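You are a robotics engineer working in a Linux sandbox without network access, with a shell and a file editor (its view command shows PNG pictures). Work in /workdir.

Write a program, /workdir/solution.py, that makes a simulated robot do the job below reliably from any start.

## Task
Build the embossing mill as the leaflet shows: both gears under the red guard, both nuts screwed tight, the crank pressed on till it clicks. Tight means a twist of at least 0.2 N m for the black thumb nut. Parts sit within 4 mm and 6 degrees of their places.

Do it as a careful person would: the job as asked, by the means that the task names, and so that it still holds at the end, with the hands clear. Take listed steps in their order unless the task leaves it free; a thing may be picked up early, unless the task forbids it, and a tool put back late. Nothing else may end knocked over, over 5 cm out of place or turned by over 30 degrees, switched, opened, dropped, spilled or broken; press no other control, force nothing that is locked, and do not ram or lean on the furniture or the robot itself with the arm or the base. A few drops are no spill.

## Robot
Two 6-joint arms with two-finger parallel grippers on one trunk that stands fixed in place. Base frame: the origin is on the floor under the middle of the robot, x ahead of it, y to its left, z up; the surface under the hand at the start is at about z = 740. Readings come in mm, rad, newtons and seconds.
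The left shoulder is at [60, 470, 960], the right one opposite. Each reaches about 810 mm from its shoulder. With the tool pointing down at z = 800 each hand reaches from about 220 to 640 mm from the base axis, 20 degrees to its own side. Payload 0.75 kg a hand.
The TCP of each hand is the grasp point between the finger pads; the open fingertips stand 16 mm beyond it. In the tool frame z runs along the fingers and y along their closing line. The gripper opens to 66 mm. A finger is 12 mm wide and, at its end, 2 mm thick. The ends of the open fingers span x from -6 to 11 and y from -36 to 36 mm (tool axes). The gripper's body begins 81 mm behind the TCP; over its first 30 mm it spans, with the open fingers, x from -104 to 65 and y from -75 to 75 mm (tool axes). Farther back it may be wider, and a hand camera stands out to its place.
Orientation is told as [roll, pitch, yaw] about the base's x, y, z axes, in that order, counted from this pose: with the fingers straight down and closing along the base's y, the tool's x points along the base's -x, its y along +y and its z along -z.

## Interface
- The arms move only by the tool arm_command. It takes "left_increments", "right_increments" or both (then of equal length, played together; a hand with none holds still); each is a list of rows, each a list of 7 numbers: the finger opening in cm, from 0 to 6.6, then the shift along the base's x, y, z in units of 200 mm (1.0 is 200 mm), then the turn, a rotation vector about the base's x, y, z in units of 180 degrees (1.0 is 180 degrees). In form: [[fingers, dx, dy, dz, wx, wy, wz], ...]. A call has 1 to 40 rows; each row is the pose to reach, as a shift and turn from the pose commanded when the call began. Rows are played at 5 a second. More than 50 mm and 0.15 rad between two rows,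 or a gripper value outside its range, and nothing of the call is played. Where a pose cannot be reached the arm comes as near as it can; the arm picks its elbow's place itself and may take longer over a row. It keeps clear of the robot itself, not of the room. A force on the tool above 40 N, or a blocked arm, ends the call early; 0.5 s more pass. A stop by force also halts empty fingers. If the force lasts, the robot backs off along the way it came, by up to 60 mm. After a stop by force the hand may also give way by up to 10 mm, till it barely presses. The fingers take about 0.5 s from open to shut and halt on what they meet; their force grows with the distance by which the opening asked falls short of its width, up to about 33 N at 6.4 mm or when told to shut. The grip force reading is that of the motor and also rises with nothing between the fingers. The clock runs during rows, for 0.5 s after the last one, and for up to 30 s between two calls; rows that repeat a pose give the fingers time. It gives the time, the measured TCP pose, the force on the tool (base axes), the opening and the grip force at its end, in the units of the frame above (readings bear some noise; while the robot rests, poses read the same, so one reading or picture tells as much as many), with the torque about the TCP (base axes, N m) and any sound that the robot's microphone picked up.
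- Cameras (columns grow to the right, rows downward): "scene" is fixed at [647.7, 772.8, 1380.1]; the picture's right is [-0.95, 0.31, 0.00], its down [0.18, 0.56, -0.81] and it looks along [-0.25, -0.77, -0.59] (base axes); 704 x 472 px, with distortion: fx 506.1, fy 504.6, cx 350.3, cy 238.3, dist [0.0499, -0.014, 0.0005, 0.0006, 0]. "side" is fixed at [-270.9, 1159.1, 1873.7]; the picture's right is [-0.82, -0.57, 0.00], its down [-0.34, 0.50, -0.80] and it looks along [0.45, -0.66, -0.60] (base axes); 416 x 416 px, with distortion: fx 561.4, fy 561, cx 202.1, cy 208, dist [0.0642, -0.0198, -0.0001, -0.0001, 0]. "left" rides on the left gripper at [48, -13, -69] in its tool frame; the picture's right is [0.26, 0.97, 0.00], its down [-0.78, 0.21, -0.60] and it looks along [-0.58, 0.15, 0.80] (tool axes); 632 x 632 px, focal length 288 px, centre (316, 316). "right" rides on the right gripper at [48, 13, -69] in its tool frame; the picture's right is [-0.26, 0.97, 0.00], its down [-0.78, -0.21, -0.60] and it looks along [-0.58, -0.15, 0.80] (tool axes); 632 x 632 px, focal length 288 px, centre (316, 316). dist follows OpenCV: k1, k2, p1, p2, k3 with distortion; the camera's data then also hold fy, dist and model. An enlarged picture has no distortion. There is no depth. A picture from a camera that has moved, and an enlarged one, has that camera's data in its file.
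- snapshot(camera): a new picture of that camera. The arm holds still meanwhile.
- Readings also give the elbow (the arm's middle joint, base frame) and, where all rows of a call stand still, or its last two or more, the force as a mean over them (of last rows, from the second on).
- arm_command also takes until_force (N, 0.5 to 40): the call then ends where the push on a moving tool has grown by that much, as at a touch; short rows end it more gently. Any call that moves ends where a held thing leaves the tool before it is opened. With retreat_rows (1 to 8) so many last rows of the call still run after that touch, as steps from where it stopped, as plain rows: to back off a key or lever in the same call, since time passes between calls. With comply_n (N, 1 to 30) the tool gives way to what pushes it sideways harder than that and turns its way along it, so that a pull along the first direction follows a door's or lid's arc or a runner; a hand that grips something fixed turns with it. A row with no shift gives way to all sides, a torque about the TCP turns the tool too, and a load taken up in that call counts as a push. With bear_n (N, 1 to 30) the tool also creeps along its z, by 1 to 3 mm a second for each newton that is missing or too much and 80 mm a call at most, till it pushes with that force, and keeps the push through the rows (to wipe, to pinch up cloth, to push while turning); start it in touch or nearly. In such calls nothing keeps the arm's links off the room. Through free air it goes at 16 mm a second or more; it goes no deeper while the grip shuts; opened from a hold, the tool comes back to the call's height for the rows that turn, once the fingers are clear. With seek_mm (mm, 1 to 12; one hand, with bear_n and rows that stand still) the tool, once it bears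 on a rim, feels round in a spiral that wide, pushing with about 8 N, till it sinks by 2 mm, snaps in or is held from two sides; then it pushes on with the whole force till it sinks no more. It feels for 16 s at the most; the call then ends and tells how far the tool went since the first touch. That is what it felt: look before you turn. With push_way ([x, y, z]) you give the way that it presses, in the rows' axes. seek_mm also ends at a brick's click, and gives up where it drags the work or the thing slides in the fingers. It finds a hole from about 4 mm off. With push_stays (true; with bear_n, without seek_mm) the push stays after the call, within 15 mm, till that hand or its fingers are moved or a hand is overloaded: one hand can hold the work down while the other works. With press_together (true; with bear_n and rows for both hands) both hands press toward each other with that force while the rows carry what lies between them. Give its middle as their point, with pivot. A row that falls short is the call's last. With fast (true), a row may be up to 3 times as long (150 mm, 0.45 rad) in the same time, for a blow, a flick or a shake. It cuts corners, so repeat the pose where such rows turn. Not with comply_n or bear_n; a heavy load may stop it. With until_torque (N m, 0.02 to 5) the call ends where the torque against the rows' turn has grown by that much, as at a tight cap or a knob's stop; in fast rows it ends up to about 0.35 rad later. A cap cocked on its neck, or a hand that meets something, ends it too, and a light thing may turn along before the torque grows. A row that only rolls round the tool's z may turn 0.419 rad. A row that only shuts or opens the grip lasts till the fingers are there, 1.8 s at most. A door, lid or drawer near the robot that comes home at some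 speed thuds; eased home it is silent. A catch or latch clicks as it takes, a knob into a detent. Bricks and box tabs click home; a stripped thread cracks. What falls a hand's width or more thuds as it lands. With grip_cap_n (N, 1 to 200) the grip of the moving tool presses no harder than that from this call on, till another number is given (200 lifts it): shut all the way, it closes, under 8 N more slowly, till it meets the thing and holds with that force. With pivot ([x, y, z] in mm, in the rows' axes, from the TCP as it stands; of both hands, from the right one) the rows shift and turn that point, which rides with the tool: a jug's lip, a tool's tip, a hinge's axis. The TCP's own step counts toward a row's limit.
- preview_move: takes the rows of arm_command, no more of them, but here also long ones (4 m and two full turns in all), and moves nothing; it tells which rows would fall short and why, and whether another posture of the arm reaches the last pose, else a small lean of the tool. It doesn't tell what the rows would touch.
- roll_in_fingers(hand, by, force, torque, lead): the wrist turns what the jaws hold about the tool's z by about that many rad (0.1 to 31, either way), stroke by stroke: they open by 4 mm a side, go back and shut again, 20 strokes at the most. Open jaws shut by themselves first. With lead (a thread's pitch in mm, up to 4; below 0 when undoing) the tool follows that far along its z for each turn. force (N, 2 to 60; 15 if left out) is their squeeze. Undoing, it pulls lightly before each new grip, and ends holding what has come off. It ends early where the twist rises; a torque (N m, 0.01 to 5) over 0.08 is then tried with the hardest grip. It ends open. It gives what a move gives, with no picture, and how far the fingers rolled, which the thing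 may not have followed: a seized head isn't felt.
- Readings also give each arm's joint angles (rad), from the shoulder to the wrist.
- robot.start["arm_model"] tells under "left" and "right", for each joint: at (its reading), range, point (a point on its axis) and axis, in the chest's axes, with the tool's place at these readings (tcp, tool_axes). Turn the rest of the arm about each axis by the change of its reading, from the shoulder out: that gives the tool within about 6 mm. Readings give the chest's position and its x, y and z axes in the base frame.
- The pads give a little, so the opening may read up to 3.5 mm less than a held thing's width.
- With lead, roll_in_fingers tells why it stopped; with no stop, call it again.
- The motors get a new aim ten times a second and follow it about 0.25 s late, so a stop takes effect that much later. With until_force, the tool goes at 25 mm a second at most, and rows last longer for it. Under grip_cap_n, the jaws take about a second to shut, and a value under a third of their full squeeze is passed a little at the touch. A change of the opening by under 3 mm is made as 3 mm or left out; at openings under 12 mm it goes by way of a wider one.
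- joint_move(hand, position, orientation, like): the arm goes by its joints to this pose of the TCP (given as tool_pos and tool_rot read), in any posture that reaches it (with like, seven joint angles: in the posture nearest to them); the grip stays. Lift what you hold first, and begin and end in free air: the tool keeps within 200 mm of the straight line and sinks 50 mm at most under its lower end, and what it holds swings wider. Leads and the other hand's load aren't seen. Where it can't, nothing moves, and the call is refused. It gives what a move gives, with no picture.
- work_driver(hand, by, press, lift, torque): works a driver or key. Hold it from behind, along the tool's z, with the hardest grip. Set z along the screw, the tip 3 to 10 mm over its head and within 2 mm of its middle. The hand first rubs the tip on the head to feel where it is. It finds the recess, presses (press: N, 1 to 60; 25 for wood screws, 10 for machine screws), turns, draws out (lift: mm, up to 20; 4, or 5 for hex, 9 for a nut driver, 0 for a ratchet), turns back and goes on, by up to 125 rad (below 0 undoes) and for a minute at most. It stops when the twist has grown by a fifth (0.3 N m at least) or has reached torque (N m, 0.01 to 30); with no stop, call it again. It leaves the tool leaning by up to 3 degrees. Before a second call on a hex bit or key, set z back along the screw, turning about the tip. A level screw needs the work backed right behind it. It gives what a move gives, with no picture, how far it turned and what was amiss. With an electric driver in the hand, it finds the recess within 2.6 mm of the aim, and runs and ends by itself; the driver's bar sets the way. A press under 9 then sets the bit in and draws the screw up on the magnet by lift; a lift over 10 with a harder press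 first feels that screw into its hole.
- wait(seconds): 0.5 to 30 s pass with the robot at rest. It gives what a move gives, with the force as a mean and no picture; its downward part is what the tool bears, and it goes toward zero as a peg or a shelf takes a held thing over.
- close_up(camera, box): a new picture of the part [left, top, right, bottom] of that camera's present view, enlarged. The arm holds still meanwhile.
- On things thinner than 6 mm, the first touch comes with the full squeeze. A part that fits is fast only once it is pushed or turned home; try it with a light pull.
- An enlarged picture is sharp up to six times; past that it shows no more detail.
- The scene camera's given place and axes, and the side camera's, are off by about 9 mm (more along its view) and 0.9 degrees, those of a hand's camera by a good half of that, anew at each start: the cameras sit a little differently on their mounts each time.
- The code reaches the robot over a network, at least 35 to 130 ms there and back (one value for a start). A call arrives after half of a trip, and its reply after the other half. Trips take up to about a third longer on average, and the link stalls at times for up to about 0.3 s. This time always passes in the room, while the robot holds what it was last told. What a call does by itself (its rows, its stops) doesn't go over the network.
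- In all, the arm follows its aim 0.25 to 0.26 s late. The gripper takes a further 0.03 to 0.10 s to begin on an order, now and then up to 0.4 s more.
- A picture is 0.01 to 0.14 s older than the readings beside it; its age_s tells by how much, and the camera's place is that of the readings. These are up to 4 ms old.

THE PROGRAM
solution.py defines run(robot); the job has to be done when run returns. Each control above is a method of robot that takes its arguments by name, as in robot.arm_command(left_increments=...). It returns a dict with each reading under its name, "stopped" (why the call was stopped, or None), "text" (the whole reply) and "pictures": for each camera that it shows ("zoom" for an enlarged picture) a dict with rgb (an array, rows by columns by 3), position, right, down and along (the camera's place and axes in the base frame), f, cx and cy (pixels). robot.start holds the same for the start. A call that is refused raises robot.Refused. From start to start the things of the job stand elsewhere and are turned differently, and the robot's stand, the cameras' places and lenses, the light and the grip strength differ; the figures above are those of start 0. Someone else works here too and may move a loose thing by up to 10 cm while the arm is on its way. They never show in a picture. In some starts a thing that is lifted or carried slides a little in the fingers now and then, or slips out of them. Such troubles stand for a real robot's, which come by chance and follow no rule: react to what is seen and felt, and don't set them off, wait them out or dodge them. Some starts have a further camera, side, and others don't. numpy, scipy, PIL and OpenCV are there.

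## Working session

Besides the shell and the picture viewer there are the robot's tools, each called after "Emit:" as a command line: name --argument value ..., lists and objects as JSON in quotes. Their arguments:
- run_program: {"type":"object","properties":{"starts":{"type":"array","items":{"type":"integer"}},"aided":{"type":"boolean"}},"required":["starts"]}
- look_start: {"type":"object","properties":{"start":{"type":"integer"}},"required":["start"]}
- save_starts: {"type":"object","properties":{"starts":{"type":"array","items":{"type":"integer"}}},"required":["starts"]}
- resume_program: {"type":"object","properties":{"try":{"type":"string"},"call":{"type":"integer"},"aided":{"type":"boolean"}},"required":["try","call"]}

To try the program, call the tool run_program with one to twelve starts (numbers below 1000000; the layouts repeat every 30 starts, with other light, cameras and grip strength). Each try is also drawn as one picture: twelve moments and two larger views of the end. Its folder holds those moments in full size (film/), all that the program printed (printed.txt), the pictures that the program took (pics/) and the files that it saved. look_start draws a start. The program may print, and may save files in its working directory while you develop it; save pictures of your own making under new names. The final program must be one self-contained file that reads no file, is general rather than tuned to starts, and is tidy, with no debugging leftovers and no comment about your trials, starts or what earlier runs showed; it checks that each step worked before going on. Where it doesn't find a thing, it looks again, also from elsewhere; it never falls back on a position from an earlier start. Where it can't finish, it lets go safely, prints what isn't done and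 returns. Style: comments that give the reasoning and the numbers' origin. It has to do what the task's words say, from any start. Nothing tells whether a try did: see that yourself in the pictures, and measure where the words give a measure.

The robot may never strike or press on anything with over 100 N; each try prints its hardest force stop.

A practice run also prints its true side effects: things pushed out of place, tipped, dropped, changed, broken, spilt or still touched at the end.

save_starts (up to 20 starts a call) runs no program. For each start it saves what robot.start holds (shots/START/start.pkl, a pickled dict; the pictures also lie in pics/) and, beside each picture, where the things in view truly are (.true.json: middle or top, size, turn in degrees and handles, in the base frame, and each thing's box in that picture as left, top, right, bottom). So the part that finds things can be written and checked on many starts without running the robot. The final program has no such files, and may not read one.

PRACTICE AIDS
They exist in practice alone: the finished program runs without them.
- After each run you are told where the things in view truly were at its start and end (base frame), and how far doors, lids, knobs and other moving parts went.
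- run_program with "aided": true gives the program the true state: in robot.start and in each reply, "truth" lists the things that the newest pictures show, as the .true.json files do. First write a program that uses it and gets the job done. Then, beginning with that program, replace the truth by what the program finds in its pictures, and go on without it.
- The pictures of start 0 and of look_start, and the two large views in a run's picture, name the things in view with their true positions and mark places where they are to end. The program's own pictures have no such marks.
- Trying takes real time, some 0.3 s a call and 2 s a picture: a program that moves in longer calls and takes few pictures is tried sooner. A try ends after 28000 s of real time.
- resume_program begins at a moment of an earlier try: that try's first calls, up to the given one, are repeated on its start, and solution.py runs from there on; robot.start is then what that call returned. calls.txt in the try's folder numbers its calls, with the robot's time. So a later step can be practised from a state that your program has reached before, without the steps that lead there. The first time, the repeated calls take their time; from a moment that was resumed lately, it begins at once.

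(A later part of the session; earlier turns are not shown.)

```bash
cd /workdir && wc -l src/*.py && cat src/e_arm.py
```

```text
   109 src/a_geometry.py
   156 src/b_shapes.py
   101 src/c_models.py
   168 src/d_vision.py
   230 src/e_arm.py
   134 src/f_calibration.py
   169 src/g_kinds.py
   119 src/h_room.py
   162 src/i_planning.py
   104 src/j_seeing.py
    84 src/j_topview.py
    84 src/k_dragging.py
   155 src/k_survey.py
   299 src/l_hands.py
   148 src/m_fitting.py
   133 src/n_fastening.py
   349 src/o_job.py
  2704 total
# ----------------------------------------------------------------------------------------
# One arm: its linkage, what its readings get wrong, and its moves.
# ----------------------------------------------------------------------------------------

REAL_JOINTS = [0, 1, 3, 4, 5, 6]            # the third of the seven readings is a fixed joint
UPPER_ARM = np.array([59.5, 0, 300.0])      # link lengths as in robot.start["arm_model"]
FOREARM, HAND_LENGTH = 300.0, 199.8
DOWN = np.diag([-1.0, 1.0, -1.0])           # the tool's axes at roll, pitch and yaw 0


class Linkage:
    def __init__(self, name, start):
        model = start['arm_model'][name]
        self.sign = -1 if name == 'left' else 1
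        self.shoulder = np.add(start['chest position'], model['point'][1]).round()
        self.low, self.high = np.array(model['range'])[REAL_JOINTS].T

    def frames(self, q):
        """The tool's pose, with each joint's axis and a point on it."""
        s = self.sign
        R1 = rot_z(s * q[0])
        R2 = R1 @ rot_y(q[1])
        R3 = R2 @ rot_y(q[2])
        R4 = R3 @ rot_z(s * q[3])
        R6 = R4 @ rot_y(q[4]) @ rot_z(s * q[5])
        elbow = self.shoulder + R2 @ UPPER_ARM
        wrist = elbow + FOREARM * R3[:, 2]
        axes = np.array([s * UP, R1[:, 1], R1[:, 1], s * R3[:, 2], R4[:, 1], s * R6[:, 2]])
        points = np.array([self.shoulder, self.shoulder, elbow, wrist, wrist, wrist])
        return pose(wrist + HAND_LENGTH * R6[:, 2], R6), axes, points

    def forward(self, q):
        return self.frames(q)[0]

    def jacobian(self, q):
        T, axes, points = self.frames(q)
        return np.c_[np.cross(axes, T[:3, 3] - points), axes].T

    def inverse(self, T):
        """Joint angles (elbow up) for one pose or a stack of them; nan where it is too far."""
        R, w = T[..., :3, :3], T[..., :3, 3] - HAND_LENGTH * T[..., :3, 2] - self.shoulder
        upper, offset = norm(UPPER_ARM), np.arctan2(UPPER_ARM[0], UPPER_ARM[2])
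        cosine = ((w * w).sum(-1) - upper ** 2 - FOREARM ** 2) / (2 * upper * FOREARM)
        bend = np.arccos(np.where(abs(cosine) <= 1, cosine, np.nan))
        heading = np.arctan2(w[..., 1], w[..., 0])
        lift = (np.arctan2(np.hypot(w[..., 0], w[..., 1]), w[..., 2]) - offset
                - np.arctan2(FOREARM * np.sin(bend), upper + FOREARM * np.cos(bend)))
        pitch = lift + bend + offset
        c, s = np.cos(heading), np.sin(heading)
        forearm = np.stack([np.stack([c * np.cos(pitch), s * np.cos(pitch), -np.sin(pitch)], -1),
                            np.stack([-s, c, 0 * c], -1),
                            np.stack([c * np.sin(pitch), s * np.sin(pitch), np.cos(pitch)], -1)], -2)
        M = forearm @ R
        return np.stack([self.sign * heading, lift, bend + offset, self.sign * np.arctan2(M[..., 1, 2], M[..., 0, 2]),
                         np.arccos(M[..., 2, 2].clip(-1, 1)), self.sign * np.arctan2(M[..., 2, 1], -M[..., 2, 0])], -1)


# The joints' springiness (N m per rad), from how far the tool gives under known pushes.
STIFFNESS = np.array([170.0, 300.0, 500.0, 100.0, 300.0, 30.0])
# What the readings get wrong, as standard deviations over many pictures of a standing thing:
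# six joint zeros (rad), the shoulder's place (mm) and its lean about x and y (rad).
READING_ERRORS = np.array([0.015, 0.007, 0.007, 0.065, 0.04, 0.035, 8, 8, 2, 0.006, 0.006])
ENCODER_NOISE = 0.0006          # rad: 4096 counts a turn, read to three decimals
ROW_MM, ROW_RAD = 46.0, 0.14    # just under the limits between two rows


def read_pose(position, angles):
    return pose(position, Rotation.from_euler('xyz', angles).as_matrix() @ DOWN)


def camera_pose(data):
    return pose(data['position'], Rotation.from_matrix(np.c_[data['right'], data['down'], data['along']]).as_matrix())


class Setback(Exception):
    """A step did not work out; the job looks again and plans anew."""


class Arm(Linkage):
    def __init__(self, robot, name):
        super().__init__(name, robot.start)
        self.robot, self.name = robot, name
        self.errors = np.zeros(11)
        self.held = self.hold = None    # the thing in the fingers, and its pose in the tool's frame
        self.resistance = np.zeros(3)   # N, a force on the tool that the next move has to overcome
        self.hold_score = 0.0           # how well that pose fitted the last picture of it
        self.opening, self.squeeze = FULL_GAP, 200      # what is asked of the fingers
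        self.trim = np.zeros(6)         # what the model of the joints' lag has missed of late
        self.clicks = 0                 # how often a catch was heard while this arm moved
        self.read(robot.start)
        self.aim = self.q - self.lag(self.q, 0)
        read = read_pose(robot.start[name + '_tool_pos'], robot.start[name + '_tool_rot'])
        self.told_mount = inv(read) @ camera_pose(robot.start['pictures'][name])
        self.told_mount[:3, 3] = (48, 13 * self.sign, -69)
        self.mount = self.told_mount

    def read(self, reply):
        self.q = np.array(reply[self.name + '_joint angles'])[REAL_JOINTS]
        self.gap = reply[self.name + '_finger_gap']
        self.force = np.array(reply[self.name + '_wrist_force'])
        self.twist = reply[self.name + '_wrist_torque'][2]
        self.clicks += any('heard' in line and ('snap' in line or 'click' in line) for line in reply['text'].splitlines())
        self.reply = reply
        return reply

    # --- where the hand truly is ---

    def footing(self, errors):
        R = rot_x(errors[9]) @ rot_y(errors[10])
        return pose(self.shoulder + errors[6:9] - R @ self.shoulder, R)

    def tool(self, q=None, errors=None):
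        """The tool's true pose at these joint readings."""
        errors = self.errors if errors is None else errors
        return self.footing(errors) @ self.forward((self.q if q is None else q) + errors[:6])

    def solve(self, T):
        """The joint readings at which the tool truly has this pose (or these poses)."""
        q = self.inverse(inv(self.footing(self.errors)) @ T) - self.errors[:6]
        q[..., 5] = wrap(q[..., 5])
        return q

    # --- moving ---

    def lag(self, q, way):
        """Reading minus command for joints at rest after moving `way` (-1 to 1 for each).

        The numbers are fitted to free moves: a sag with the weight on each joint, and a band
        of friction that the joint has to be pulled across whenever it turns round.
        """
        T, axes, points = self.frames(q)
        elbow, wrist = points[2], points[3]
        masses = ((0.8, 0.35 * self.shoulder + 0.65 * elbow, 1), (0.73, 0.475 * elbow + 0.525 * wrist, 2),
                  (0.715, apply(T, (-7, 0, -117)), 5))
        own = sum(np.cross(at - points, -9.81e-3 * kg * UP) * (np.arange(6) <= last)[:, None] for kg, at, last in masses)
        own = (own * axes).sum(1)
        load = self.resistance - UP * (self.held.kind.weight if self.held else 0.0)
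        held = (np.cross(T[:3, 3] - points, load / 1000) * axes).sum(1)
        sag = np.array([0, 2.75 + 3.3 * own[1], 6, 13 * own[3], 0, 0]) / 1000 + held / STIFFNESS
        band = np.array([2.7, 10.0 + 1.8 * (own[1] + held[1]), 6.5, 2.5, 4.2, 3.0]) / 1000
        return sag - band * way + self.trim

    def play(self, aims, **options):
        """Sends joint commands as rows. Gives the reason of a stop, or None."""
        for first in range(0, len(aims), 40):
            start = self.forward(self.aim)
            steps = [change(start, self.forward(aim)) for aim in aims[first:first + 40]]
            rows = [[self.opening / 10, *(d[:3] / 200), *(d[3:] / np.pi)] for d in steps]
            reply = self.read(self.robot.arm_command(**{self.name + '_increments': rows}, **options))
            self.aim = aims[first:first + 40][-1]
            if reply['stopped']:
                self.aim = self.q.copy()
                return reply['stopped']
        return None

    def row_size(self, a, b):
        """How many rows it takes at the least from one joint command to the next."""
        d = change(self.forward(a), self.forward(b))
        return max(norm(d[:3]) / ROW_MM, norm(d[3:]) / ROW_RAD, abs(b - a).max() / 0.2)

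    def follow(self, path, hold=2, fast=False, **options):
        """Goes through these joint readings, a row for each, leading each joint by its lag."""
        if np.isnan(path).any():
            raise Setback('out of reach')
        aims, at, way = [], self.q, np.zeros(6)
        for q in path:
            moves = abs(q - at) > 0.001
            way, at = np.where(moves, np.sign(q - at), way), np.where(moves, q, at)
            aim = (q - self.lag(q, way)).clip(self.low + 0.02, self.high - 0.02)
            before = aims[-1] if aims else self.aim
            size = sum(self.row_size(before + (aim - before) * t, before + (aim - before) * (t + 0.5)) for t in (0, 0.5))
            n = int(size / (3 if fast else 1) * 1.05) + 1
            aims += [before + (aim - before) * (k + 1) / n for k in range(n)]
        # A joint left at the edge of its band would creep on, so the command ends in the middle.
        aims += [aims[-1]] * hold + [path[-1] - self.lag(path[-1], 0)]
        self.way = way
        return self.play(aims, fast=fast, **options)

    def retrim(self, q):
        """After a move through free air to `q`. A third of the miss is bias, the rest is chance."""
        self.trim = (self.trim + (self.q - q) / 3).clip(-0.04, 0.04)

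    def swing(self, goals, fast=False):
        """Goes by the joints through these readings, easing in and out."""
        stops = [self.q] + list(goals)
        knots = np.r_[0, np.cumsum([sum(self.row_size(a + (b - a) * t, a + (b - a) * (t + 0.25)) for t in np.arange(4) / 4)
                                    for a, b in zip(stops, stops[1:])])]
        n = int(knots[-1] / (2.2 if fast else 0.8)) + 2
        t = np.arange(1, n + 1) / n
        along = knots[-1] * (t - 0.04 * np.sin(2 * np.pi * t))
        return self.follow(np.array([np.interp(along, knots, column) for column in np.transpose(stops)]).T, fast=fast)

    def line(self, T, step_mm=15.0, start=None):
        """Joint readings along the straight line to pose T."""
        start = self.tool() if start is None else start
        d = change(start, T)
        n = int(max(norm(d[:3]) / step_mm, norm(d[3:]) / 0.1)) + 1
        path = self.solve(np.array([nudge(start, d * (k + 1) / n) for k in range(n)]))
        path[:, 5] = self.q[5] + np.cumsum(wrap(np.diff(np.r_[self.q[5], path[:, 5]])))
        return path

    def settle(self, T, mm, tries=2):
        """Goes straight to T, and steps again till the readings are that near. Gives the miss."""
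        for _ in range(tries):
            path = self.line(T)
            stopped = self.follow(path)
            miss = change(self.tool(), T)
            if norm(miss[:3]) < 8:
                self.retrim(path[-1])
            note('settle', miss[:3], miss[3:] / DEG, (self.q - self.solve(T)) * 1000, stopped or '')
            if stopped or (norm(miss[:3]) < mm and norm(miss[3:]) < 0.01 * mm):
                break
        return miss

    def grip(self, opening, newtons=200):
        """Opens or shuts the fingers; 200 N stands for their full squeeze."""
        options = {} if newtons == self.squeeze else {'grip_cap_n': newtons}
        self.opening, self.squeeze = opening, newtons
        return self.play([self.aim] * 2, **options)

    def rest(self):
        """Sets the command anew to where the arm is: stops and feeling moves leave it unknown."""
        self.jump(self.q - self.lag(self.q, 0))

    def jump(self, aim):
        """Lets the robot go by its own path to a joint command."""
        self.aim, T = aim, self.forward(aim)
        angles = Rotation.from_matrix(T[:3, :3] @ DOWN).as_euler('xyz')
        self.read(self.robot.joint_move(hand=self.name, position=list(T[:3, 3]), orientation=list(angles),
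                                        like=list(np.insert(self.aim, 2, 0))))
```

```bash
cd /workdir && cat src/f_calibration.py src/g_kinds.py
```

```text
# ----------------------------------------------------------------------------------------
# Looking through a hand camera, and learning from what it shows where the hands truly are.
# ----------------------------------------------------------------------------------------

class View(Picture):
    """A hand camera's picture, with the joint readings and the opening when it was taken."""

    def __init__(self, arm, data):
        super().__init__(data['rgb'], data['f'], data['cx'], data['cy'])
        self.arm, self.gap = arm, arm.gap
        self.q = arm.inverse(camera_pose(data) @ inv(arm.told_mount))
        self.q[5] = arm.q[5] + wrap(self.q[5] - arm.q[5])

    def camera(self, errors=None):
        return self.arm.tool(self.q, errors) @ self.arm.mount

    def shows(self, points):
        """The share of these points of the room that lie within the picture."""
        return self.holds(self.project(apply(inv(self.camera()), points))).mean()

    def fingers(self):
        """The fingers as things that hide others."""
        back = inv(self.arm.mount)
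        return [(FINGERS[side], back @ pose((0, side * self.gap / 2, 0)), 1.0) for side in (1, -1)]


def whole_view(arm):
    return View(arm, arm.robot.snapshot(camera=arm.name)['pictures'][arm.name])


def close_view(arm, points, margin_mm):
    """An enlarged picture of these points of the room and `margin_mm` round them."""
    wide = arm.robot.start['pictures'][arm.name]
    size = wide['rgb'].shape[0]
    P = apply(inv(arm.tool() @ arm.mount), points)
    depth = np.maximum(P[:, 2:], 30.0)
    uv = (P[:, :2] / depth * wide['f'] + size / 2).clip(0, size)
    low, high = uv.min(0), uv.max(0)
    half = np.clip((high - low).max() / 2 + margin_mm * wide['f'] / depth.mean(), size / 12, size / 2 - 1)
    centre = ((low + high) / 2).clip(half, size - half)
    box = [int(round(v)) for v in (*(centre - half), *(centre + half))]
    return View(arm, arm.robot.close_up(camera=arm.name, box=box)['pictures']['zoom'])


def find_mount(arm, view):
    """Finds where the camera sits on the hand from the edges of the open fingers."""
    told = inv(arm.told_mount)
    guesses = [shifted(told, (x, y, z)) for z in range(-18, 19, 3) for x in (-8, 0, 8) for y in (-8, 0, 8)]
    fits = [fit_edges(FINGER_EDGES, T, view, told, spread(6, 0.6), reach_mm=2)
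            for _, T in search(FINGER_EDGES, guesses, view, 5, keep=4)]
    best = max(fits, key=lambda fit: fit.score)
    arm.mount = inv(best.T)
    return best.score


class Calibration:
    """A Kalman filter over both arms' reading errors and the base's place on the table.

    Every picture of the base tells the camera's pose relative to it, so the base serves as the
    calibration target; its being flat on the table fixes the height and the lean.
    """

    def __init__(self, arms):
        self.arms = arms
        self.place = np.zeros(3)        # the base's x, y and heading
        self.cov = np.diag(np.r_[READING_ERRORS, READING_ERRORS, 100, 100, 1] ** 2)

    def base(self, place=None):
        x, y, heading = self.place if place is None else place
        return pose((x, y, TABLE_Z), rot_z(heading))

    def loosen(self, mm, deg):
        """The base may have been moved by about this much."""
        self.cov[22:, 22:] += np.diag(np.array([mm, mm, deg * DEG]) ** 2)

    def restart(self, point):
        """All that is known of the base is that it stands within about 20 mm of this point."""
        self.place = np.r_[point[:2], self.place[2]]
        self.cov[22:], self.cov[:, 22:] = 0, 0
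        self.loosen(20, 180)

    def expect(self, view):
        """Where the base should show, how that depends on the state, and the encoders' noise."""
        arm = view.arm
        own = np.r_[np.arange(11) + 11 * self.arms.index(arm), 22, 23, 24]

        def seen(x):
            return inv(view.camera(x[:11])) @ self.base(x[11:])

        x = np.r_[arm.errors, self.place]
        T = seen(x)
        H = np.zeros((6, 25))
        H[:, own] = np.array([change(T, seen(x + step)) for step in 1e-5 * np.eye(14)]).T / 1e-5
        joints = H[:, own[:6]]
        return T, H, joints @ joints.T * ENCODER_NOISE ** 2 + spread(0.15, 0.04)

    def learn(self, view, fit):
        """Takes in a fit of the base."""
        x = start = np.r_[self.arms[0].errors, self.arms[1].errors, self.place]
        for first in (True, False, False, False):
            T, H, noise = self.expect(view)
            miss = change(T, fit.T) + H @ (x - start)
            weight = np.linalg.inv(H @ self.cov @ H.T + noise + np.linalg.inv(fit.info + 1e-9 * np.eye(6)))
            surprise = miss @ weight @ miss
            if first and surprise > 35:        # chance gives about 6, so the base has moved
                note('   SURPRISE', surprise)
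                self.loosen(15, 8)
                continue
            gain = self.cov @ H.T @ weight
            x = start + gain @ miss
            self.arms[0].errors, self.arms[1].errors, self.place = x[:11], x[11:22], x[22:]
        self.cov = self.cov - gain @ H @ self.cov
        # The links also bend a little with the posture, so old pictures must count for less.
        joints = np.arange(6) + 11 * self.arms.index(view.arm)
        self.cov[joints, joints] += 0.0005 ** 2
        self.cov = (self.cov + self.cov.T) / 2
        return surprise

    def fit_base(self, view, blockers, doubt=0.0):
        """The best fit of the base near where the filter expects it, or `doubt` mm farther."""
        T, H, noise = self.expect(view)
        cov = H @ self.cov @ H.T + noise + spread(doubt / 2, doubt / 6)
        shape = SHAPES['base']
        mm, turn = np.sqrt(np.trace(cov[:3, :3])), np.sqrt(T[:3, 2] @ cov[3:, 3:] @ T[:3, 2])
        guesses = [T]
        if mm > 2.5 or turn > 1.5 * DEG:
            n = int(min(2.5 * turn, np.pi) / (4 * DEG))
            guesses = [nudge(T, np.r_[unit(T[:3, 3]) * z, T[:3, 2] * a * 4 * DEG])
                       for a in range(-n, n + 1) for z in ((-10, 0, 10) if mm > 8 else (0,))]
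            guesses = [G for _, G in search(shape, guesses, view, min(3 * mm, 60), blockers)] or [T]
        loose = 4 * cov + spread(1.0, 0.5)
        fits = [fit_edges(shape, G, view, T, loose, blockers, reach_mm=np.clip(mm, 2, 5)) for G in guesses]
        best = max(fits, key=lambda fit: fit.score)
        return best if best.score > 0.55 or doubt else self.fit_base(view, blockers, 12.0)
# ----------------------------------------------------------------------------------------
# How each kind of part can be gripped, how it can lie, and where it belongs.
# ----------------------------------------------------------------------------------------

X, Y = np.eye(3)[:2]
FINGER_SKIN = {side: shape.skin for side, shape in FINGERS.items()}
PALM_SKIN = PALM.skin[np.unique(np.floor(PALM.skin / 11), axis=0, return_index=True)[1]]
# The room that each point of the hand is to keep: none at the tips, 6 mm from the palm on.
HAND_SLACK = (0.06 * (TIP_Z - np.vstack([FINGER_SKIN[1], FINGER_SKIN[-1], PALM_SKIN])[:, 2]) - 1).clip(0, 6)


def hand_points(gap):
    return np.vstack([FINGER_SKIN[1] + Y * gap / 2, FINGER_SKIN[-1] - Y * gap / 2, PALM_SKIN])


def pinches(line, point, width, depth, cost=0.0, low=False, tip_x=TIP_X, sides=32):
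    """Grips that close along `line` on `point`, the tips `depth` beyond it, from every side.

    On a `low` part, slanting grips go less deep, for a corner of the tips then hangs lower.
    """
    first = unit(np.cross(line, Y if abs(line[1]) < 1e-6 else X if abs(line[0]) < 1e-6 else UP))
    grips = []
    for k in range(sides):
        along = rot_exp(line * 2 * np.pi * k / sides) @ first
        tips = point + along * (depth - 5 * low * abs(np.sin(4 * np.pi * k / sides)))
        for y in (line, -line):
            R = np.c_[np.cross(y, along), y, along]
            grips.append((pose(tips - R @ (tip_x, 0, TIP_Z), R), width, cost))
    return grips


def across(axis, point, width, depth, lean, count):
    """Grips across a round body, leaning along its axis by `lean` degrees at the most."""
    lines = [rot_exp(axis * np.pi * k / count) @ Y for k in range(count)]
    return [grip for line in lines for grip in pinches(line, point, width, depth)
            if abs(grip[0][:3, 2] @ axis) <= np.sin(lean * DEG)]


def spins(axis, count):
    return [rot_exp(axis * 2 * np.pi * k / count) for k in range(count)]


def leaning(axis, side, degrees):
    """The way down in the frame of a part that has toppled about `axis`."""
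    return rot_exp(axis * side * degrees * DEG) @ -UP


class Kind:
    """grips: tool poses in the part's frame; turns: those that leave it looking the same;
    rests: the ways down in which it can lie; stands: those in which it can be put down."""

    def __init__(self, name, weight, grips, turns, rests, stands):
        self.name, self.shape, self.weight = name, SHAPES[name], weight
        self.turns, self.rests, self.stands = turns, rests, stands
        self.leans = (0, 18, 36) if self.shape.radius < 30 else (0, 12)
        # The scores of a fit that is believable, and of one that can be trusted by itself.
        # Shiny round parts show their edges less well than the others.
        self.least, self.clear = (0.35, 0.43) if name in ('steel', 'brass', 'crank') else (0.42, 0.55)
        grips = [(G, width, cost) for G, width, cost in grips
                 if self.shape.distance(apply(G, hand_points(width + 4))).min() > 0.8]
        self.grips = np.array([G for G, _, _ in grips])
        self.widths = np.array([width for _, width, _ in grips])
        self.costs = np.array([cost for _, _, cost in grips])

    def apart(self, A, B):
        """How far any corner moves from one pose to the other, turns that don't show left out."""
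        corners = apply(A, self.shape.corners)
        return min(np.linalg.norm(apply(B @ pose(R=R), self.shape.corners) - corners, axis=1).max() for R in self.turns)

    def angle(self, A, B):
        """The turn from one pose to the other; for a round part, that of its axis."""
        R = A[:3, :3].T @ B[:3, :3]
        if len(self.turns) > 4:
            axis = unit(rot_log(self.turns[1]))
            return np.arccos(np.clip(axis @ R @ axis, -1, 1))
        return min(norm(rot_log(R @ turn)) for turn in self.turns)

    def resting(self, down, heading=0.0, at=(0, 0, 0)):
        """Its pose when it lies on a level face at `at`, with the middle over that point."""
        other = X if abs(down[0]) < 0.7 else Y
        x = unit(other - down * (other @ down))
        R = rot_z(heading) @ np.array([x, np.cross(x, down), -down])
        offset = -R @ self.shape.middle
        offset[2] = (self.shape.corners @ down).max()
        return pose(offset + at, R)


def bearing(name, weight, heights, turns, rests):
    """Held by the flanges' faces for fitting; across their edges only to be turned over."""
    grips = [g for z in heights for g in pinches(X, UP * z, 20.8, 1.0, low=name == 'bronze')]
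    grips += [g for z in heights[:1] for g in pinches(Y, UP * z, 30.0, 5.0, 0.5, low=True)]
    return Kind(name, weight, grips, turns, rests, rests)


def roller(name, weight, balance):
    return Kind(name, weight, across(X, X * balance, 30.0, 7.0, 35, 12), spins(X, 24), [-UP], [])


def guard():
    grips = [g for z, cost in ((88, 0.0), (78, 0.3)) for g in pinches(Y, np.array([-2.0, 0, z]), 50.0, 3.0, cost)]
    grips += pinches(Y, np.array([0.0, 0, 52]), 50.0, 3.0, 0.3)
    grips += [g for y in (-19, 19) for z in (60, 80) for g in pinches(X, np.array([0.0, y, z]), 18.8, 3.0, 0.5)]
    return Kind('guard', 0.4, grips, [np.eye(3)], [-UP, -X, X, Y, UP], [-UP, -X, X])


def feed_table():
    grips = [g for y, cost in ((0, 0.0), (-10, 0.1), (10, 0.1), (-16, 0.3), (16, 0.3))
             for g in pinches(X, np.array([0, y, 56.4]), 58.0, 4.5, cost)]
    grips += [g for x in (0, -12, 12) for g in pinches(Y, np.array([x, 0, 56.4]), 44.0, 4.5, 0.1)]
    grips += pinches(Y, UP * 35, 13.5, 3.0, 0.2) + pinches(X, UP * 35, 23.3, 3.0, 0.2)
    # Toppled, it lies on an edge of its top and the end of its stem.
    return Kind('table', 1.0, grips, spins(UP, 2), [-UP, leaning(X, 1, 73.9), leaning(Y, 1, 71.8), UP], [-UP])


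def nut():
    """Its axis is kept on the tool's, so that the wrist can turn it."""
    grips = [g for k in range(6) for g in pinches(rot_z(k * np.pi / 6) @ Y, UP * 0, 25.6, 2.5, low=True)]
    return Kind('nut', 0.2, grips, spins(UP, 12), [-UP, UP, X], [-UP, X])


KINDS = {kind.name: kind for kind in (
    Kind('base', 0.0, [g for x in (-POST_X, POST_X) for g in pinches(Y, np.array([x, 0, 42]), 47.8, 0.0)]
         + [g for x in (-POST_X, POST_X) for y in (-15, 15) for g in pinches(X, np.array([x, y, 30]), 13.4, 0.0, 0.3)],
         [np.eye(3)], [-UP], []),
    bearing('bronze', 0.5, (-3.0,), spins(UP, 2), [-UP, X, Y, UP]),
    bearing('spacer', 0.2, (5.5, -5.5), spins(UP, 2) + [rot_x(np.pi), rot_y(np.pi)], [-UP, X, Y]),
    bearing('white', 0.1, (2.0,), spins(UP, 2), [-UP, X, Y, UP]),
    roller('steel', 4.0, -6.0),
    roller('brass', 4.0, -4.0),
    Kind('plate', 1.0, [g for x in (0, -15, 15, -28, 28) for g in pinches(Y, X * x, 50.0, 4.0, (x / 30) ** 2)],
         spins(UP, 2), [-UP], [-UP]),
    nut(), guard(), feed_table(),
    Kind('crank', 0.6, across(X, X * 7.0, 20.0, 6.0, 35, 12), spins(X, 24), [Y, -Y], [Y, -Y]),
)}


class Seat:
    """A part's place in the mill. It goes in against `way`, and can first touch `rise` out,
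    where it has to be lined up within `play`.

    It is let go `early` where the fingers would otherwise meet the roller below. A part with a
    `foot` (half its size along x and y) stands in a socket, and is brought in from outside.
    A part that has to be made fast can sit anywhere within its `run` along that way.
    """

    def __init__(self, kind, position, rise, play=1.0, way=UP, early=0.0, foot=None, run=(0, 0)):
        self.kind, self.T = KINDS[kind], pose(position)
        self.rise, self.play, self.way, self.early, self.foot, self.run = rise, play, way, early, foot, run
        self.outward = unit(np.multiply(position, (1, 1, 0))) * (foot is not None)
        self.outset = way * (rise + 25) + 30 * self.outward
        self.thing, self.done = None, False


def leaflet():
    """The leaflet's steps 2 to 11. The heights are the slot's floor plus the bearings below."""
    ends = (POST_X, -POST_X)
    steel, brass = SLOT_FLOOR + 14, SLOT_FLOOR + 45
    plate = POST_TOP + 8
    return ([Seat('bronze', (x, 0, steel - 7), POST_TOP - SLOT_FLOOR) for x in ends]
            + [Seat('steel', (0, 0, steel), POST_TOP - steel + 6)]
            + [Seat('spacer', (x, 0, steel + 15.5), POST_TOP - steel) for x in ends]
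            + [Seat('brass', (0, 0, brass), POST_TOP - brass + 6)]
            + [Seat('white', (x, 0, brass + 9), POST_TOP - brass, early=7.0) for x in ends]
            + [Seat('plate', (0, 0, POST_TOP + 4), STUD_TOP - POST_TOP)]
            + [Seat('nut', (x, np.sign(x) * STUD_Y, plate + 7), STUD_TOP - plate, 0.7, run=(0, 8)) for x in ends]
            + [Seat('guard', (-66.35, 0, SOCKET_FLOOR), DECK_Z - SOCKET_FLOOR, foot=(9.4, 25.0))]
            + [Seat('table', (0, y, SOCKET_FLOOR), DECK_Z - SOCKET_FLOOR, foot=(11.6, 6.75))
               for y in (49.95, -49.95)]
            + [Seat('crank', (61, 0, brass), 12.0, 0.6, way=X, run=(-8, 4))])
```

```bash
cd /workdir && cat src/h_room.py src/i_planning.py src/j_seeing.py
```

```text
# ----------------------------------------------------------------------------------------
# The room: where things are, and how the hands keep clear of them.
# ----------------------------------------------------------------------------------------

STAND_X, STAND_Z = 175.0, 845.0     # the robot's own stand juts out over the table this far
BACK_X, SIDE_Y = 820.0, 640.0       # beyond these stand the leaflet's top, walls and shelves
MAT_Z, HOLDER_Z = TABLE_Z + 8, TABLE_Z + 22
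FAR = 20.0                          # clearances above this are all the same to us


class Thing:
    """A part or a fixture; `cov` is how well its pose is known."""

    def __init__(self, shape, T, kind=None, cov=None):
        self.shape, self.T, self.kind, self.cov = shape, T, kind, cov
        self.fitted = None          # its pose in the mill's frame, once it is in the mill
        self.origin = T             # where it was last picked up
        self.lost = False           # it was not seen where it should be
        self.failed = []            # the hand's turns in grips of it that came to nothing

    def centre(self):
        return apply(self.T, self.shape.middle)

    def corners(self):
        return apply(self.T, self.shape.corners)


def furniture_clearance(P):
    x, y, z = P[..., 0], P[..., 1], P[..., 2]
    return np.minimum(np.minimum(z - TABLE_Z, np.maximum(x - STAND_X, z - STAND_Z)),
                      np.minimum(BACK_X - x, np.maximum(SIDE_Y - abs(y), z - 1000)))


def clearance(points, slack, things):
    """The least room between these points (less each one's slack) and the things or furniture."""
    least = min((furniture_clearance(points) - slack).min(), FAR)
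    low, high = points.min(0) - FAR, points.max(0) + FAR
    for thing in things:
        centre, shape = thing.centre(), thing.shape
        if norm(centre - centre.clip(low, high)) < shape.radius:
            P = apply(inv(thing.T), points)
            near = (np.maximum(shape.low - P, P - shape.high).max(1) < least + slack)
            if near.any():
                least = min(least, (shape.distance(P[near]) - slack[near]).min())
    return float(least)


def hand_clearance(T, gap, things):
    return clearance(apply(T, hand_points(gap)), HAND_SLACK, things)


def arm_clearance(arm, q, things):
    """Of the hand, the forearm (35 mm thick each way) and what the hand holds."""
    T = arm.tool(q)
    elbow, wrist = arm.frames(q)[2][2:4]
    points = [apply(T, hand_points(arm.gap)), np.linspace(elbow, wrist, 12)]
    if arm.held:
        points.append(apply(T @ arm.hold, arm.held.shape.skin))
    slack = np.r_[HAND_SLACK, [35.0] * 12, np.zeros(len(points[-1]) if arm.held else 0)]
    return clearance(np.vstack(points), slack, [thing for thing in things if thing is not arm.held])


def raised(q, angle):
    """The shoulder lifts the hand, and the wrist keeps it level as far as its range goes."""
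    return q + np.array([0, -angle, 0, 0, min(angle * np.cos(q[3]), max(2.05 - q[4], 0)), 0])


def route(arm, goal, things):
    """Joint readings to go through on the way to `goal`: the lowest way that keeps clear."""
    ends = [arm_clearance(arm, q, things) for q in (arm.q, goal)]
    ways = []
    for first, last in ((0, 0), (0.1, 0.1), (0.2, 0.2), (0.35, 0.35), (0.5, 0.5)):
        top = max(arm.tool(raised(q, a))[2, 3] for q, a in ((arm.q, first), (goal, last)))
        # Both ends go up to the same height, about 450 mm for each radian of the shoulder.
        stops = [raised(q, max(a, (top - arm.tool(q)[2, 3]) / 450 * (a > 0))) for q, a in ((arm.q, first), (goal, last))]
        stops = [arm.q, goal] if first == 0 else [arm.q, *stops, goal]
        short = 0.0
        for a, b in zip(stops, stops[1:]):
            for t in np.linspace(0, 1, int(4 * arm.row_size(a, b)) + 2)[1:]:
                q = a + (b - a) * t
                near = [end + 12 * arm.row_size(q, e) - 1 for end, e in zip(ends, (arm.q, goal))]
                short = max(short, min(FAR - 2, *near) - arm_clearance(arm, q, things))
        if short <= 0:
            return stops[1:]
        ways.append((short, stops[1:]))
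    short, stops = min(ways, key=lambda way: way[0])
    note('   NARROW', short, ends)
    if short > FAR - 4:
        raise Setback('there is no clear way')
    return stops


CELL, CORNER, CELLS = 2.0, np.array([100.0, -650.0]), (400, 650)     # a grid over the table
GROUND_POINTS = np.insert(np.indices(CELLS).transpose(1, 2, 0) * CELL + CORNER, 2, MAT_Z, 2)


def ground_mask(groups):
    """The cells within the outline of any of these groups of points, seen from above."""
    mask = np.zeros(CELLS, np.uint8)
    for points in groups:
        cells = ((points[:, 1::-1] - CORNER[::-1]) / CELL).round().astype(np.int32)
        cv2.fillConvexPoly(mask, cv2.convexHull(cells), 1)
    return mask > 0


def at_cells(grid, points):
    cells = ((points[..., :2] - CORNER) / CELL).round().astype(int).clip(0, np.array(CELLS) - 1)
    return grid[cells[..., 0], cells[..., 1]]


class Ground:
    """How far each point of the table is from the nearest of these things."""

    def __init__(self, things):
        free = ~ground_mask(thing.corners() for thing in things)
        self.distances = cv2.distanceTransform(free.astype(np.uint8), cv2.DIST_L2, 5) * CELL

    def room(self, points):
        return at_cells(self.distances, points)
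# ----------------------------------------------------------------------------------------
# Choosing grips. A part goes straight to its seat if one grip serves at both ends; if not, it
# is put down on the way, nearer or turned over, and gripped anew. Costs are in units of risk,
# weighed by judgement: one more grip counts 2.
# ----------------------------------------------------------------------------------------

REGRIP = 2.0
BACK_OFF = 30.0         # the last stretch before a grip is straight along the fingers
HAND_HULL = np.vstack([FINGERS[side].corners + Y * side * 20 for side in (1, -1)] + [PALM.corners])


def strain(arm, T):
    """The cost of working with the tool at these poses; infinite where it cannot."""
    q = np.nan_to_num(arm.solve(T))
    tilt = np.arccos((-T[..., 2, 2]).clip(-1, 1))
    # Near full stretch the elbow (bent 1.15 rad at 540 mm, 0.45 at 600) hardly steers the hand.
    cost = 6 * (1.15 - q[..., 2]).clip(0, None) ** 2 + 1.2 * tilt ** 2 + 0.1 * q[..., 3] ** 2 + 0.01 * q[..., 5] ** 2
    fine = (((q > arm.low + 0.1) & (q < arm.high - 0.1)).all(-1) & (q[..., 2] > 0.42) & (q[..., 2] < 2.6)
            & (q[..., 4] > 0.25) & (abs(q[..., 3]) < 1.7) & (tilt < 58 * DEG))
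    hull = HAND_HULL @ np.swapaxes(T[fine][:, :3, :3], 1, 2) + T[fine][:, None, :3, 3]
    fine[fine] = furniture_clearance(hull).min(1, initial=FAR) > 0
    return np.where(fine, cost, np.inf)


def lifted(T, d):
    T = T.copy()
    T[..., :3, 3] += d
    return T


def crowding(room):
    """The cost of passing things by so little; the hand's place is good to about 1.5 mm."""
    return np.inf if room < 0.5 else 0.12 * max(4.5 - room, 0) ** 2


def best_opening(T, width, things):
    """(cost, opening) for coming in to a grip: wide is surer, unless it is crowded."""
    options = []
    for spare, cost in ((14, 0.0), (7, 0.4)):
        gap = min(width + spare, FULL_GAP)
        room = hand_clearance(T, gap, things)
        for back in (12, BACK_OFF) if room > 0.5 else ():
            room = min(room, hand_clearance(shifted(T, -back * T[:3, 2]), gap, things))
        options.append((cost + crowding(room), gap))
        if options[0][0] < 0.4:
            break
    return min(options)


def grounded(thing, things):
    """Its pose, lifted out of the mat or table into which the readings' errors may have sunk it."""
    corners = thing.corners()
    sunk = -clearance(corners, np.zeros(len(corners)), [other for other in things if not other.kind])
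    return shifted(thing.T, UP * np.clip(sunk, 0, 5))


def pick_costs(arm, thing, things):
    kind = thing.kind
    tools = grounded(thing, things) @ kind.grips
    costs = np.maximum(strain(arm, tools), strain(arm, lifted(tools, UP * 40))) + kind.costs
    costs[np.isinf(strain(arm, lifted(tools, -BACK_OFF * tools[:, :3, 2])))] = np.inf
    for g in np.flatnonzero(costs < np.inf):
        costs[g] += best_opening(tools[g], kind.widths[g], things)[0]
    for R in thing.failed:
        costs += 1.0 * np.exp(8 * ((tools[:, :3, :3] * R).sum((1, 2)) - 3))      # halved at 17 degrees from it
    return costs


def seat_costs(arm, seat, base, things):
    """For each grip the least cost of fitting the part, and the part's pose in the mill for it."""
    kind = seat.kind
    goals = np.array([seat.T @ pose(R=R) for R in kind.turns])
    out = base[:3, :3] @ seat.way
    tools = lifted((base @ goals)[:, None] @ kind.grips, out * seat.early)
    costs = 1.5 * np.maximum(strain(arm, tools), strain(arm, lifted(tools, base[:3, :3] @ seat.outset - out * seat.early)))
    if kind.name == 'nut':
        costs[tools[..., 2, 2] > -0.999] = np.inf
        costs += 0.3 * (np.nan_to_num(arm.solve(tools))[..., 5] * arm.sign + 1).clip(0, None)     # room for a first stroke
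    if seat.foot:
        # From outside, the camera sees down the part's side, and so where its foot is.
        sight = unit(apply_each(tools, arm.mount[:3, 3]) - (base @ seat.T)[:3, 3])
        costs += 3 * (0.35 - sight @ base[:3, :3] @ seat.outward).clip(0, None)
    known = {}
    for s, g in np.argwhere(costs < np.inf):
        key = tuple(tools[s, g].round(2).ravel())
        if key not in known:
            known[key] = crowding(hand_clearance(tools[s, g], kind.widths[g] + 5, things) + 1)
        costs[s, g] += known[key] + kind.costs[g]
    return costs.min(0), goals[costs.argmin(0)]


def lying_places(kind, spots):
    return [kind.resting(down, k * np.pi / 8, (*spot, TABLE_Z)) for spot in spots for down in kind.stands for k in range(16)]


def free_spots(arms, things, radius):
    """Bare places on the table for a part: a few for each arm, and one that both can reach."""
    ground = Ground(things)
    grid = np.stack(np.meshgrid(np.arange(250, 560, 10.0), np.arange(-450, 451, 10.0)), -1).reshape(-1, 2)
    room = ground.room(grid)
    grid, room = grid[room > radius + 12], room[room > radius + 12]
    reach = [np.linalg.norm(grid - arm.shoulder[:2], axis=1) for arm in arms]
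    spots = []
    for miss, count in [(abs(r - 400) / 4, 4) for r in reach] + [(np.maximum(*reach), 1)]:
        merit = np.minimum(room, 110) - miss
        for _ in range(count if len(grid) else 0):
            spots.append(grid[merit.argmax()])
            merit = np.where(np.linalg.norm(grid - spots[-1], axis=1) < 70, -np.inf, merit)
    return spots


class Step:
    """Which arm takes the part by which grip, and the pose to bring it to."""

    def __init__(self, cost, arm, grip, goal, final):
        self.cost, self.arm, self.grip, self.goal, self.final = cost, arm, grip, goal, final


def plan(arms, thing, seat, base, things, keep_free=()):
    """The first step of the cheapest way to its seat (without one: to a free spot), or None."""
    kind, others = thing.kind, [other for other in things if other is not thing]
    picks = np.array([pick_costs(arm, thing, others) for arm in arms])
    best = None
    if seat:
        ends, goals = map(np.array, zip(*[seat_costs(arm, seat, base, others) for arm in arms]))
        a, g = np.unravel_index((picks + ends).argmin(), picks.shape)
        best = Step(picks[a, g] + ends[a, g], arms[a], g, goals[a, g], True)
    places = lying_places(kind, free_spots(arms, others + list(keep_free), kind.shape.radius))
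    if places and not (best and best.cost < REGRIP + 0.5):
        tools = np.array(places)[:, None] @ kind.grips
        stages = np.array([np.maximum(strain(arm, tools), strain(arm, lifted(tools, UP * 40))) for arm in arms]) + kind.costs
        checked = np.zeros(stages.shape, bool)
        for _ in range(300):
            # Backward from the seat: the cost of all that is left once the part lies at each place.
            left, chains = ends if seat else np.zeros_like(picks), []
            for _ in range(3 if seat else 1):
                onward = stages + left[:, None]
                lying = onward.min((0, 2)) + REGRIP
                chains.append((onward, stages + lying[:, None]))
                left = chains[-1][1].min(1)
            totals = np.array([picks + down.min(1) for _, down in chains])
            k, a, g = np.unravel_index(totals.argmin(), totals.shape)
            if not totals[k, a, g] < (best.cost if best else np.inf):
                break
            step = Step(totals[k, a, g], arms[a], g, places[chains[k][1][a, :, g].argmin()], False)
            used = []
            for onward, down in chains[k::-1]:
                p = down[a, :, g].argmin()
                used.append((a, p, g))
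                a, g = np.unravel_index(onward[:, p].argmin(), picks.shape)
                used.append((a, p, g))
            # Room for the hand takes long to work out, so only the grips of this series get it.
            hoped = step.cost
            for a, p, g in {index for index in used if not checked[index]}:
                extra = best_opening(tools[p, g], kind.widths[g], others)[0]
                checked[a, p, g] = True
                stages[a, p, g] += extra
                step.cost += extra
            best = step if not best or step.cost < best.cost else best
            if best.cost < hoped + 0.4:
                break
    return best if best and best.cost < np.inf else None
# ----------------------------------------------------------------------------------------
# Finding a part's pose in the hand cameras' pictures.
# ----------------------------------------------------------------------------------------

SCATTER = np.random.default_rng(0).standard_normal((30, 6))


def screens(view, target, things):
    """The fingers and the other things that may hide some of `target`, in the camera's frame."""
    back = inv(view.camera())
    aim = apply(back, target.centre())
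    found = view.fingers()
    for thing in things:
        at = apply(back, thing.centre())
        nearest = aim * np.clip(at @ aim / (aim @ aim), 0, 1)
        if thing is not target and norm(at - nearest) < thing.shape.radius + target.shape.radius:
            found.append((thing.shape, back @ thing.T, 0.3))
    return found


def refine(shape, T, cov, camera, view, blockers, slide=0.0, reach_mm=2.0):
    """Improves a pose and its covariance by one picture, taken from `camera` in the same frame.

    With `slide` the shape is also sought that many mm to the sides, turned as `cov` allows.
    Gives the fit, with its pose in that frame and the covariance as `cov`.
    """
    back = inv(camera)
    R = turned(back[:3, :3])
    prior, cov = back @ T, R @ cov @ R.T
    held = np.linalg.inv(cov)
    starts = [prior]
    if slide:
        guesses = [prior] + [nudge(prior, d) for d in SCATTER @ np.linalg.cholesky(cov).T]
        starts += [S for _, S in search(shape, guesses, view, slide, blockers, keep=4)]

    def merit(fit):
        d = change(prior, fit.T)
        return fit.score - 0.002 * d @ held @ d

    fit = max((fit_edges(shape, S, view, prior, cov, blockers, reach_mm) for S in starts), key=merit)
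    # Highlights and shadows make false edges close to the true ones, so a poor fit is shaken.
    for d in SCATTER[:12] @ np.linalg.cholesky(cov).T / 2:
        if slide and 0.25 < fit.score < 0.62:
            fit = max(fit, fit_edges(shape, nudge(fit.T, d), view, prior, cov, blockers, 1.2), key=merit)
    fit.T, fit.cov = camera @ fit.T, R.T @ np.linalg.inv(held + fit.info) @ R
    return fit


def lying_poses(kind, down, lean):
    """The part lying that way down at every heading that differs, and tipped by `lean` degrees
    to every side, as when it rests on a mat's edge."""
    same = sum(R @ down @ down > 0.99 for R in kind.turns)
    count = 1 if same > 2 else (24 if kind.shape.radius < 35 or lean else 48) // same
    sides = spins(UP, 4 + lean // 4) if lean else [np.eye(3)]
    return [pose(R=rot_exp(side[0] * lean * DEG)) @ kind.resting(down, 2 * np.pi * k / count / same)
            for k in range(count) for side in sides]


def find(kind, view, at, reach_mm, blockers):
    """Seeks a part in each of its ways of lying, with its middle near the ray through `at`, a
    point of the face on which it lies. Gives (odds, pose, cov) for the few likeliest."""
    camera, shape = view.camera(), kind.shape
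    ray, R = unit(at - camera[:3, 3]), turned(camera[:3, :3])
    found = []
    for (rank, down), lean in itertools.product(enumerate(kind.rests), kind.leans):
        guesses = []
        for T in lying_poses(kind, down, lean):
            middle = apply(T, shape.middle)
            height = middle[2] - apply(T, shape.corners)[:, 2].min()
            guesses.append(inv(camera) @ shifted(T, at + ray * height / ray[2] - middle))
        # Parts mostly lie level and the usual way up; a roller's cradle lifts it by 6 mm more.
        odds = (1.0 if rank == 0 else 0.9) * (0.85 if lean else 1.0)
        cov = spread((4, 4, 5), (7, 7, 7) if lean else (1.5, 1.5, 4))
        for _, S in search(shape, guesses, view, reach_mm, blockers, keep=3):
            fit = fit_edges(shape, S, view, S, R.T @ cov @ R, blockers, 2.5)
            after = R @ np.linalg.inv(R.T @ np.linalg.inv(cov) @ R + fit.info) @ R.T
            found.append((odds * evidence(shape, fit), odds, camera @ fit.T, after))
    kept = []
    for merit, odds, T, cov in sorted(found, key=lambda result: -result[0]):
        if merit > 0 and all(kind.apart(T, other) > 2.5 for _, other, _ in kept):
            kept.append((odds, T, cov))
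    return kept[:4]


def gear_first(T, view):
    """A roller's edges hardly tell its ends apart, but the gear's teeth make the picture busy."""
    ring = np.vstack([np.insert(circle(r, sides=40), 0, x, 1) for r in (12, 14, 16) for x in (-65, -63, -61)])
    image = view.level(1)[..., 1]
    slope = np.hypot(cv2.Scharr(image, -1, 1, 0), cv2.Scharr(image, -1, 0, 1))
    ways, busy = [T, T @ pose(R=rot_z(np.pi))], []
    for way in ways:
        P = apply(inv(view.camera()) @ way, ring)
        keep = view.holds(view.project(P), 1)
        for shape, place, grow in view.fingers():
            keep &= ~shape.hides(apply(inv(place), P), inv(place)[:3, 3], grow)
        u, v = view.project(P[keep]).round().astype(int).T
        # An end that doesn't show counts as halfway between a gear (1 to 2) and a mat (0.2 to 0.5).
        busy.append(np.median(slope[v, u]) if keep.mean() > 0.3 else 0.7)
    return ways[int(busy[1] > 1.5 * busy[0])]


def evidence(shape, fit):
    """About how many mm of edge a fit explains beyond what chance gives."""
    return max(fit.score - 0.35, 0) * fit.count * shape.step
```

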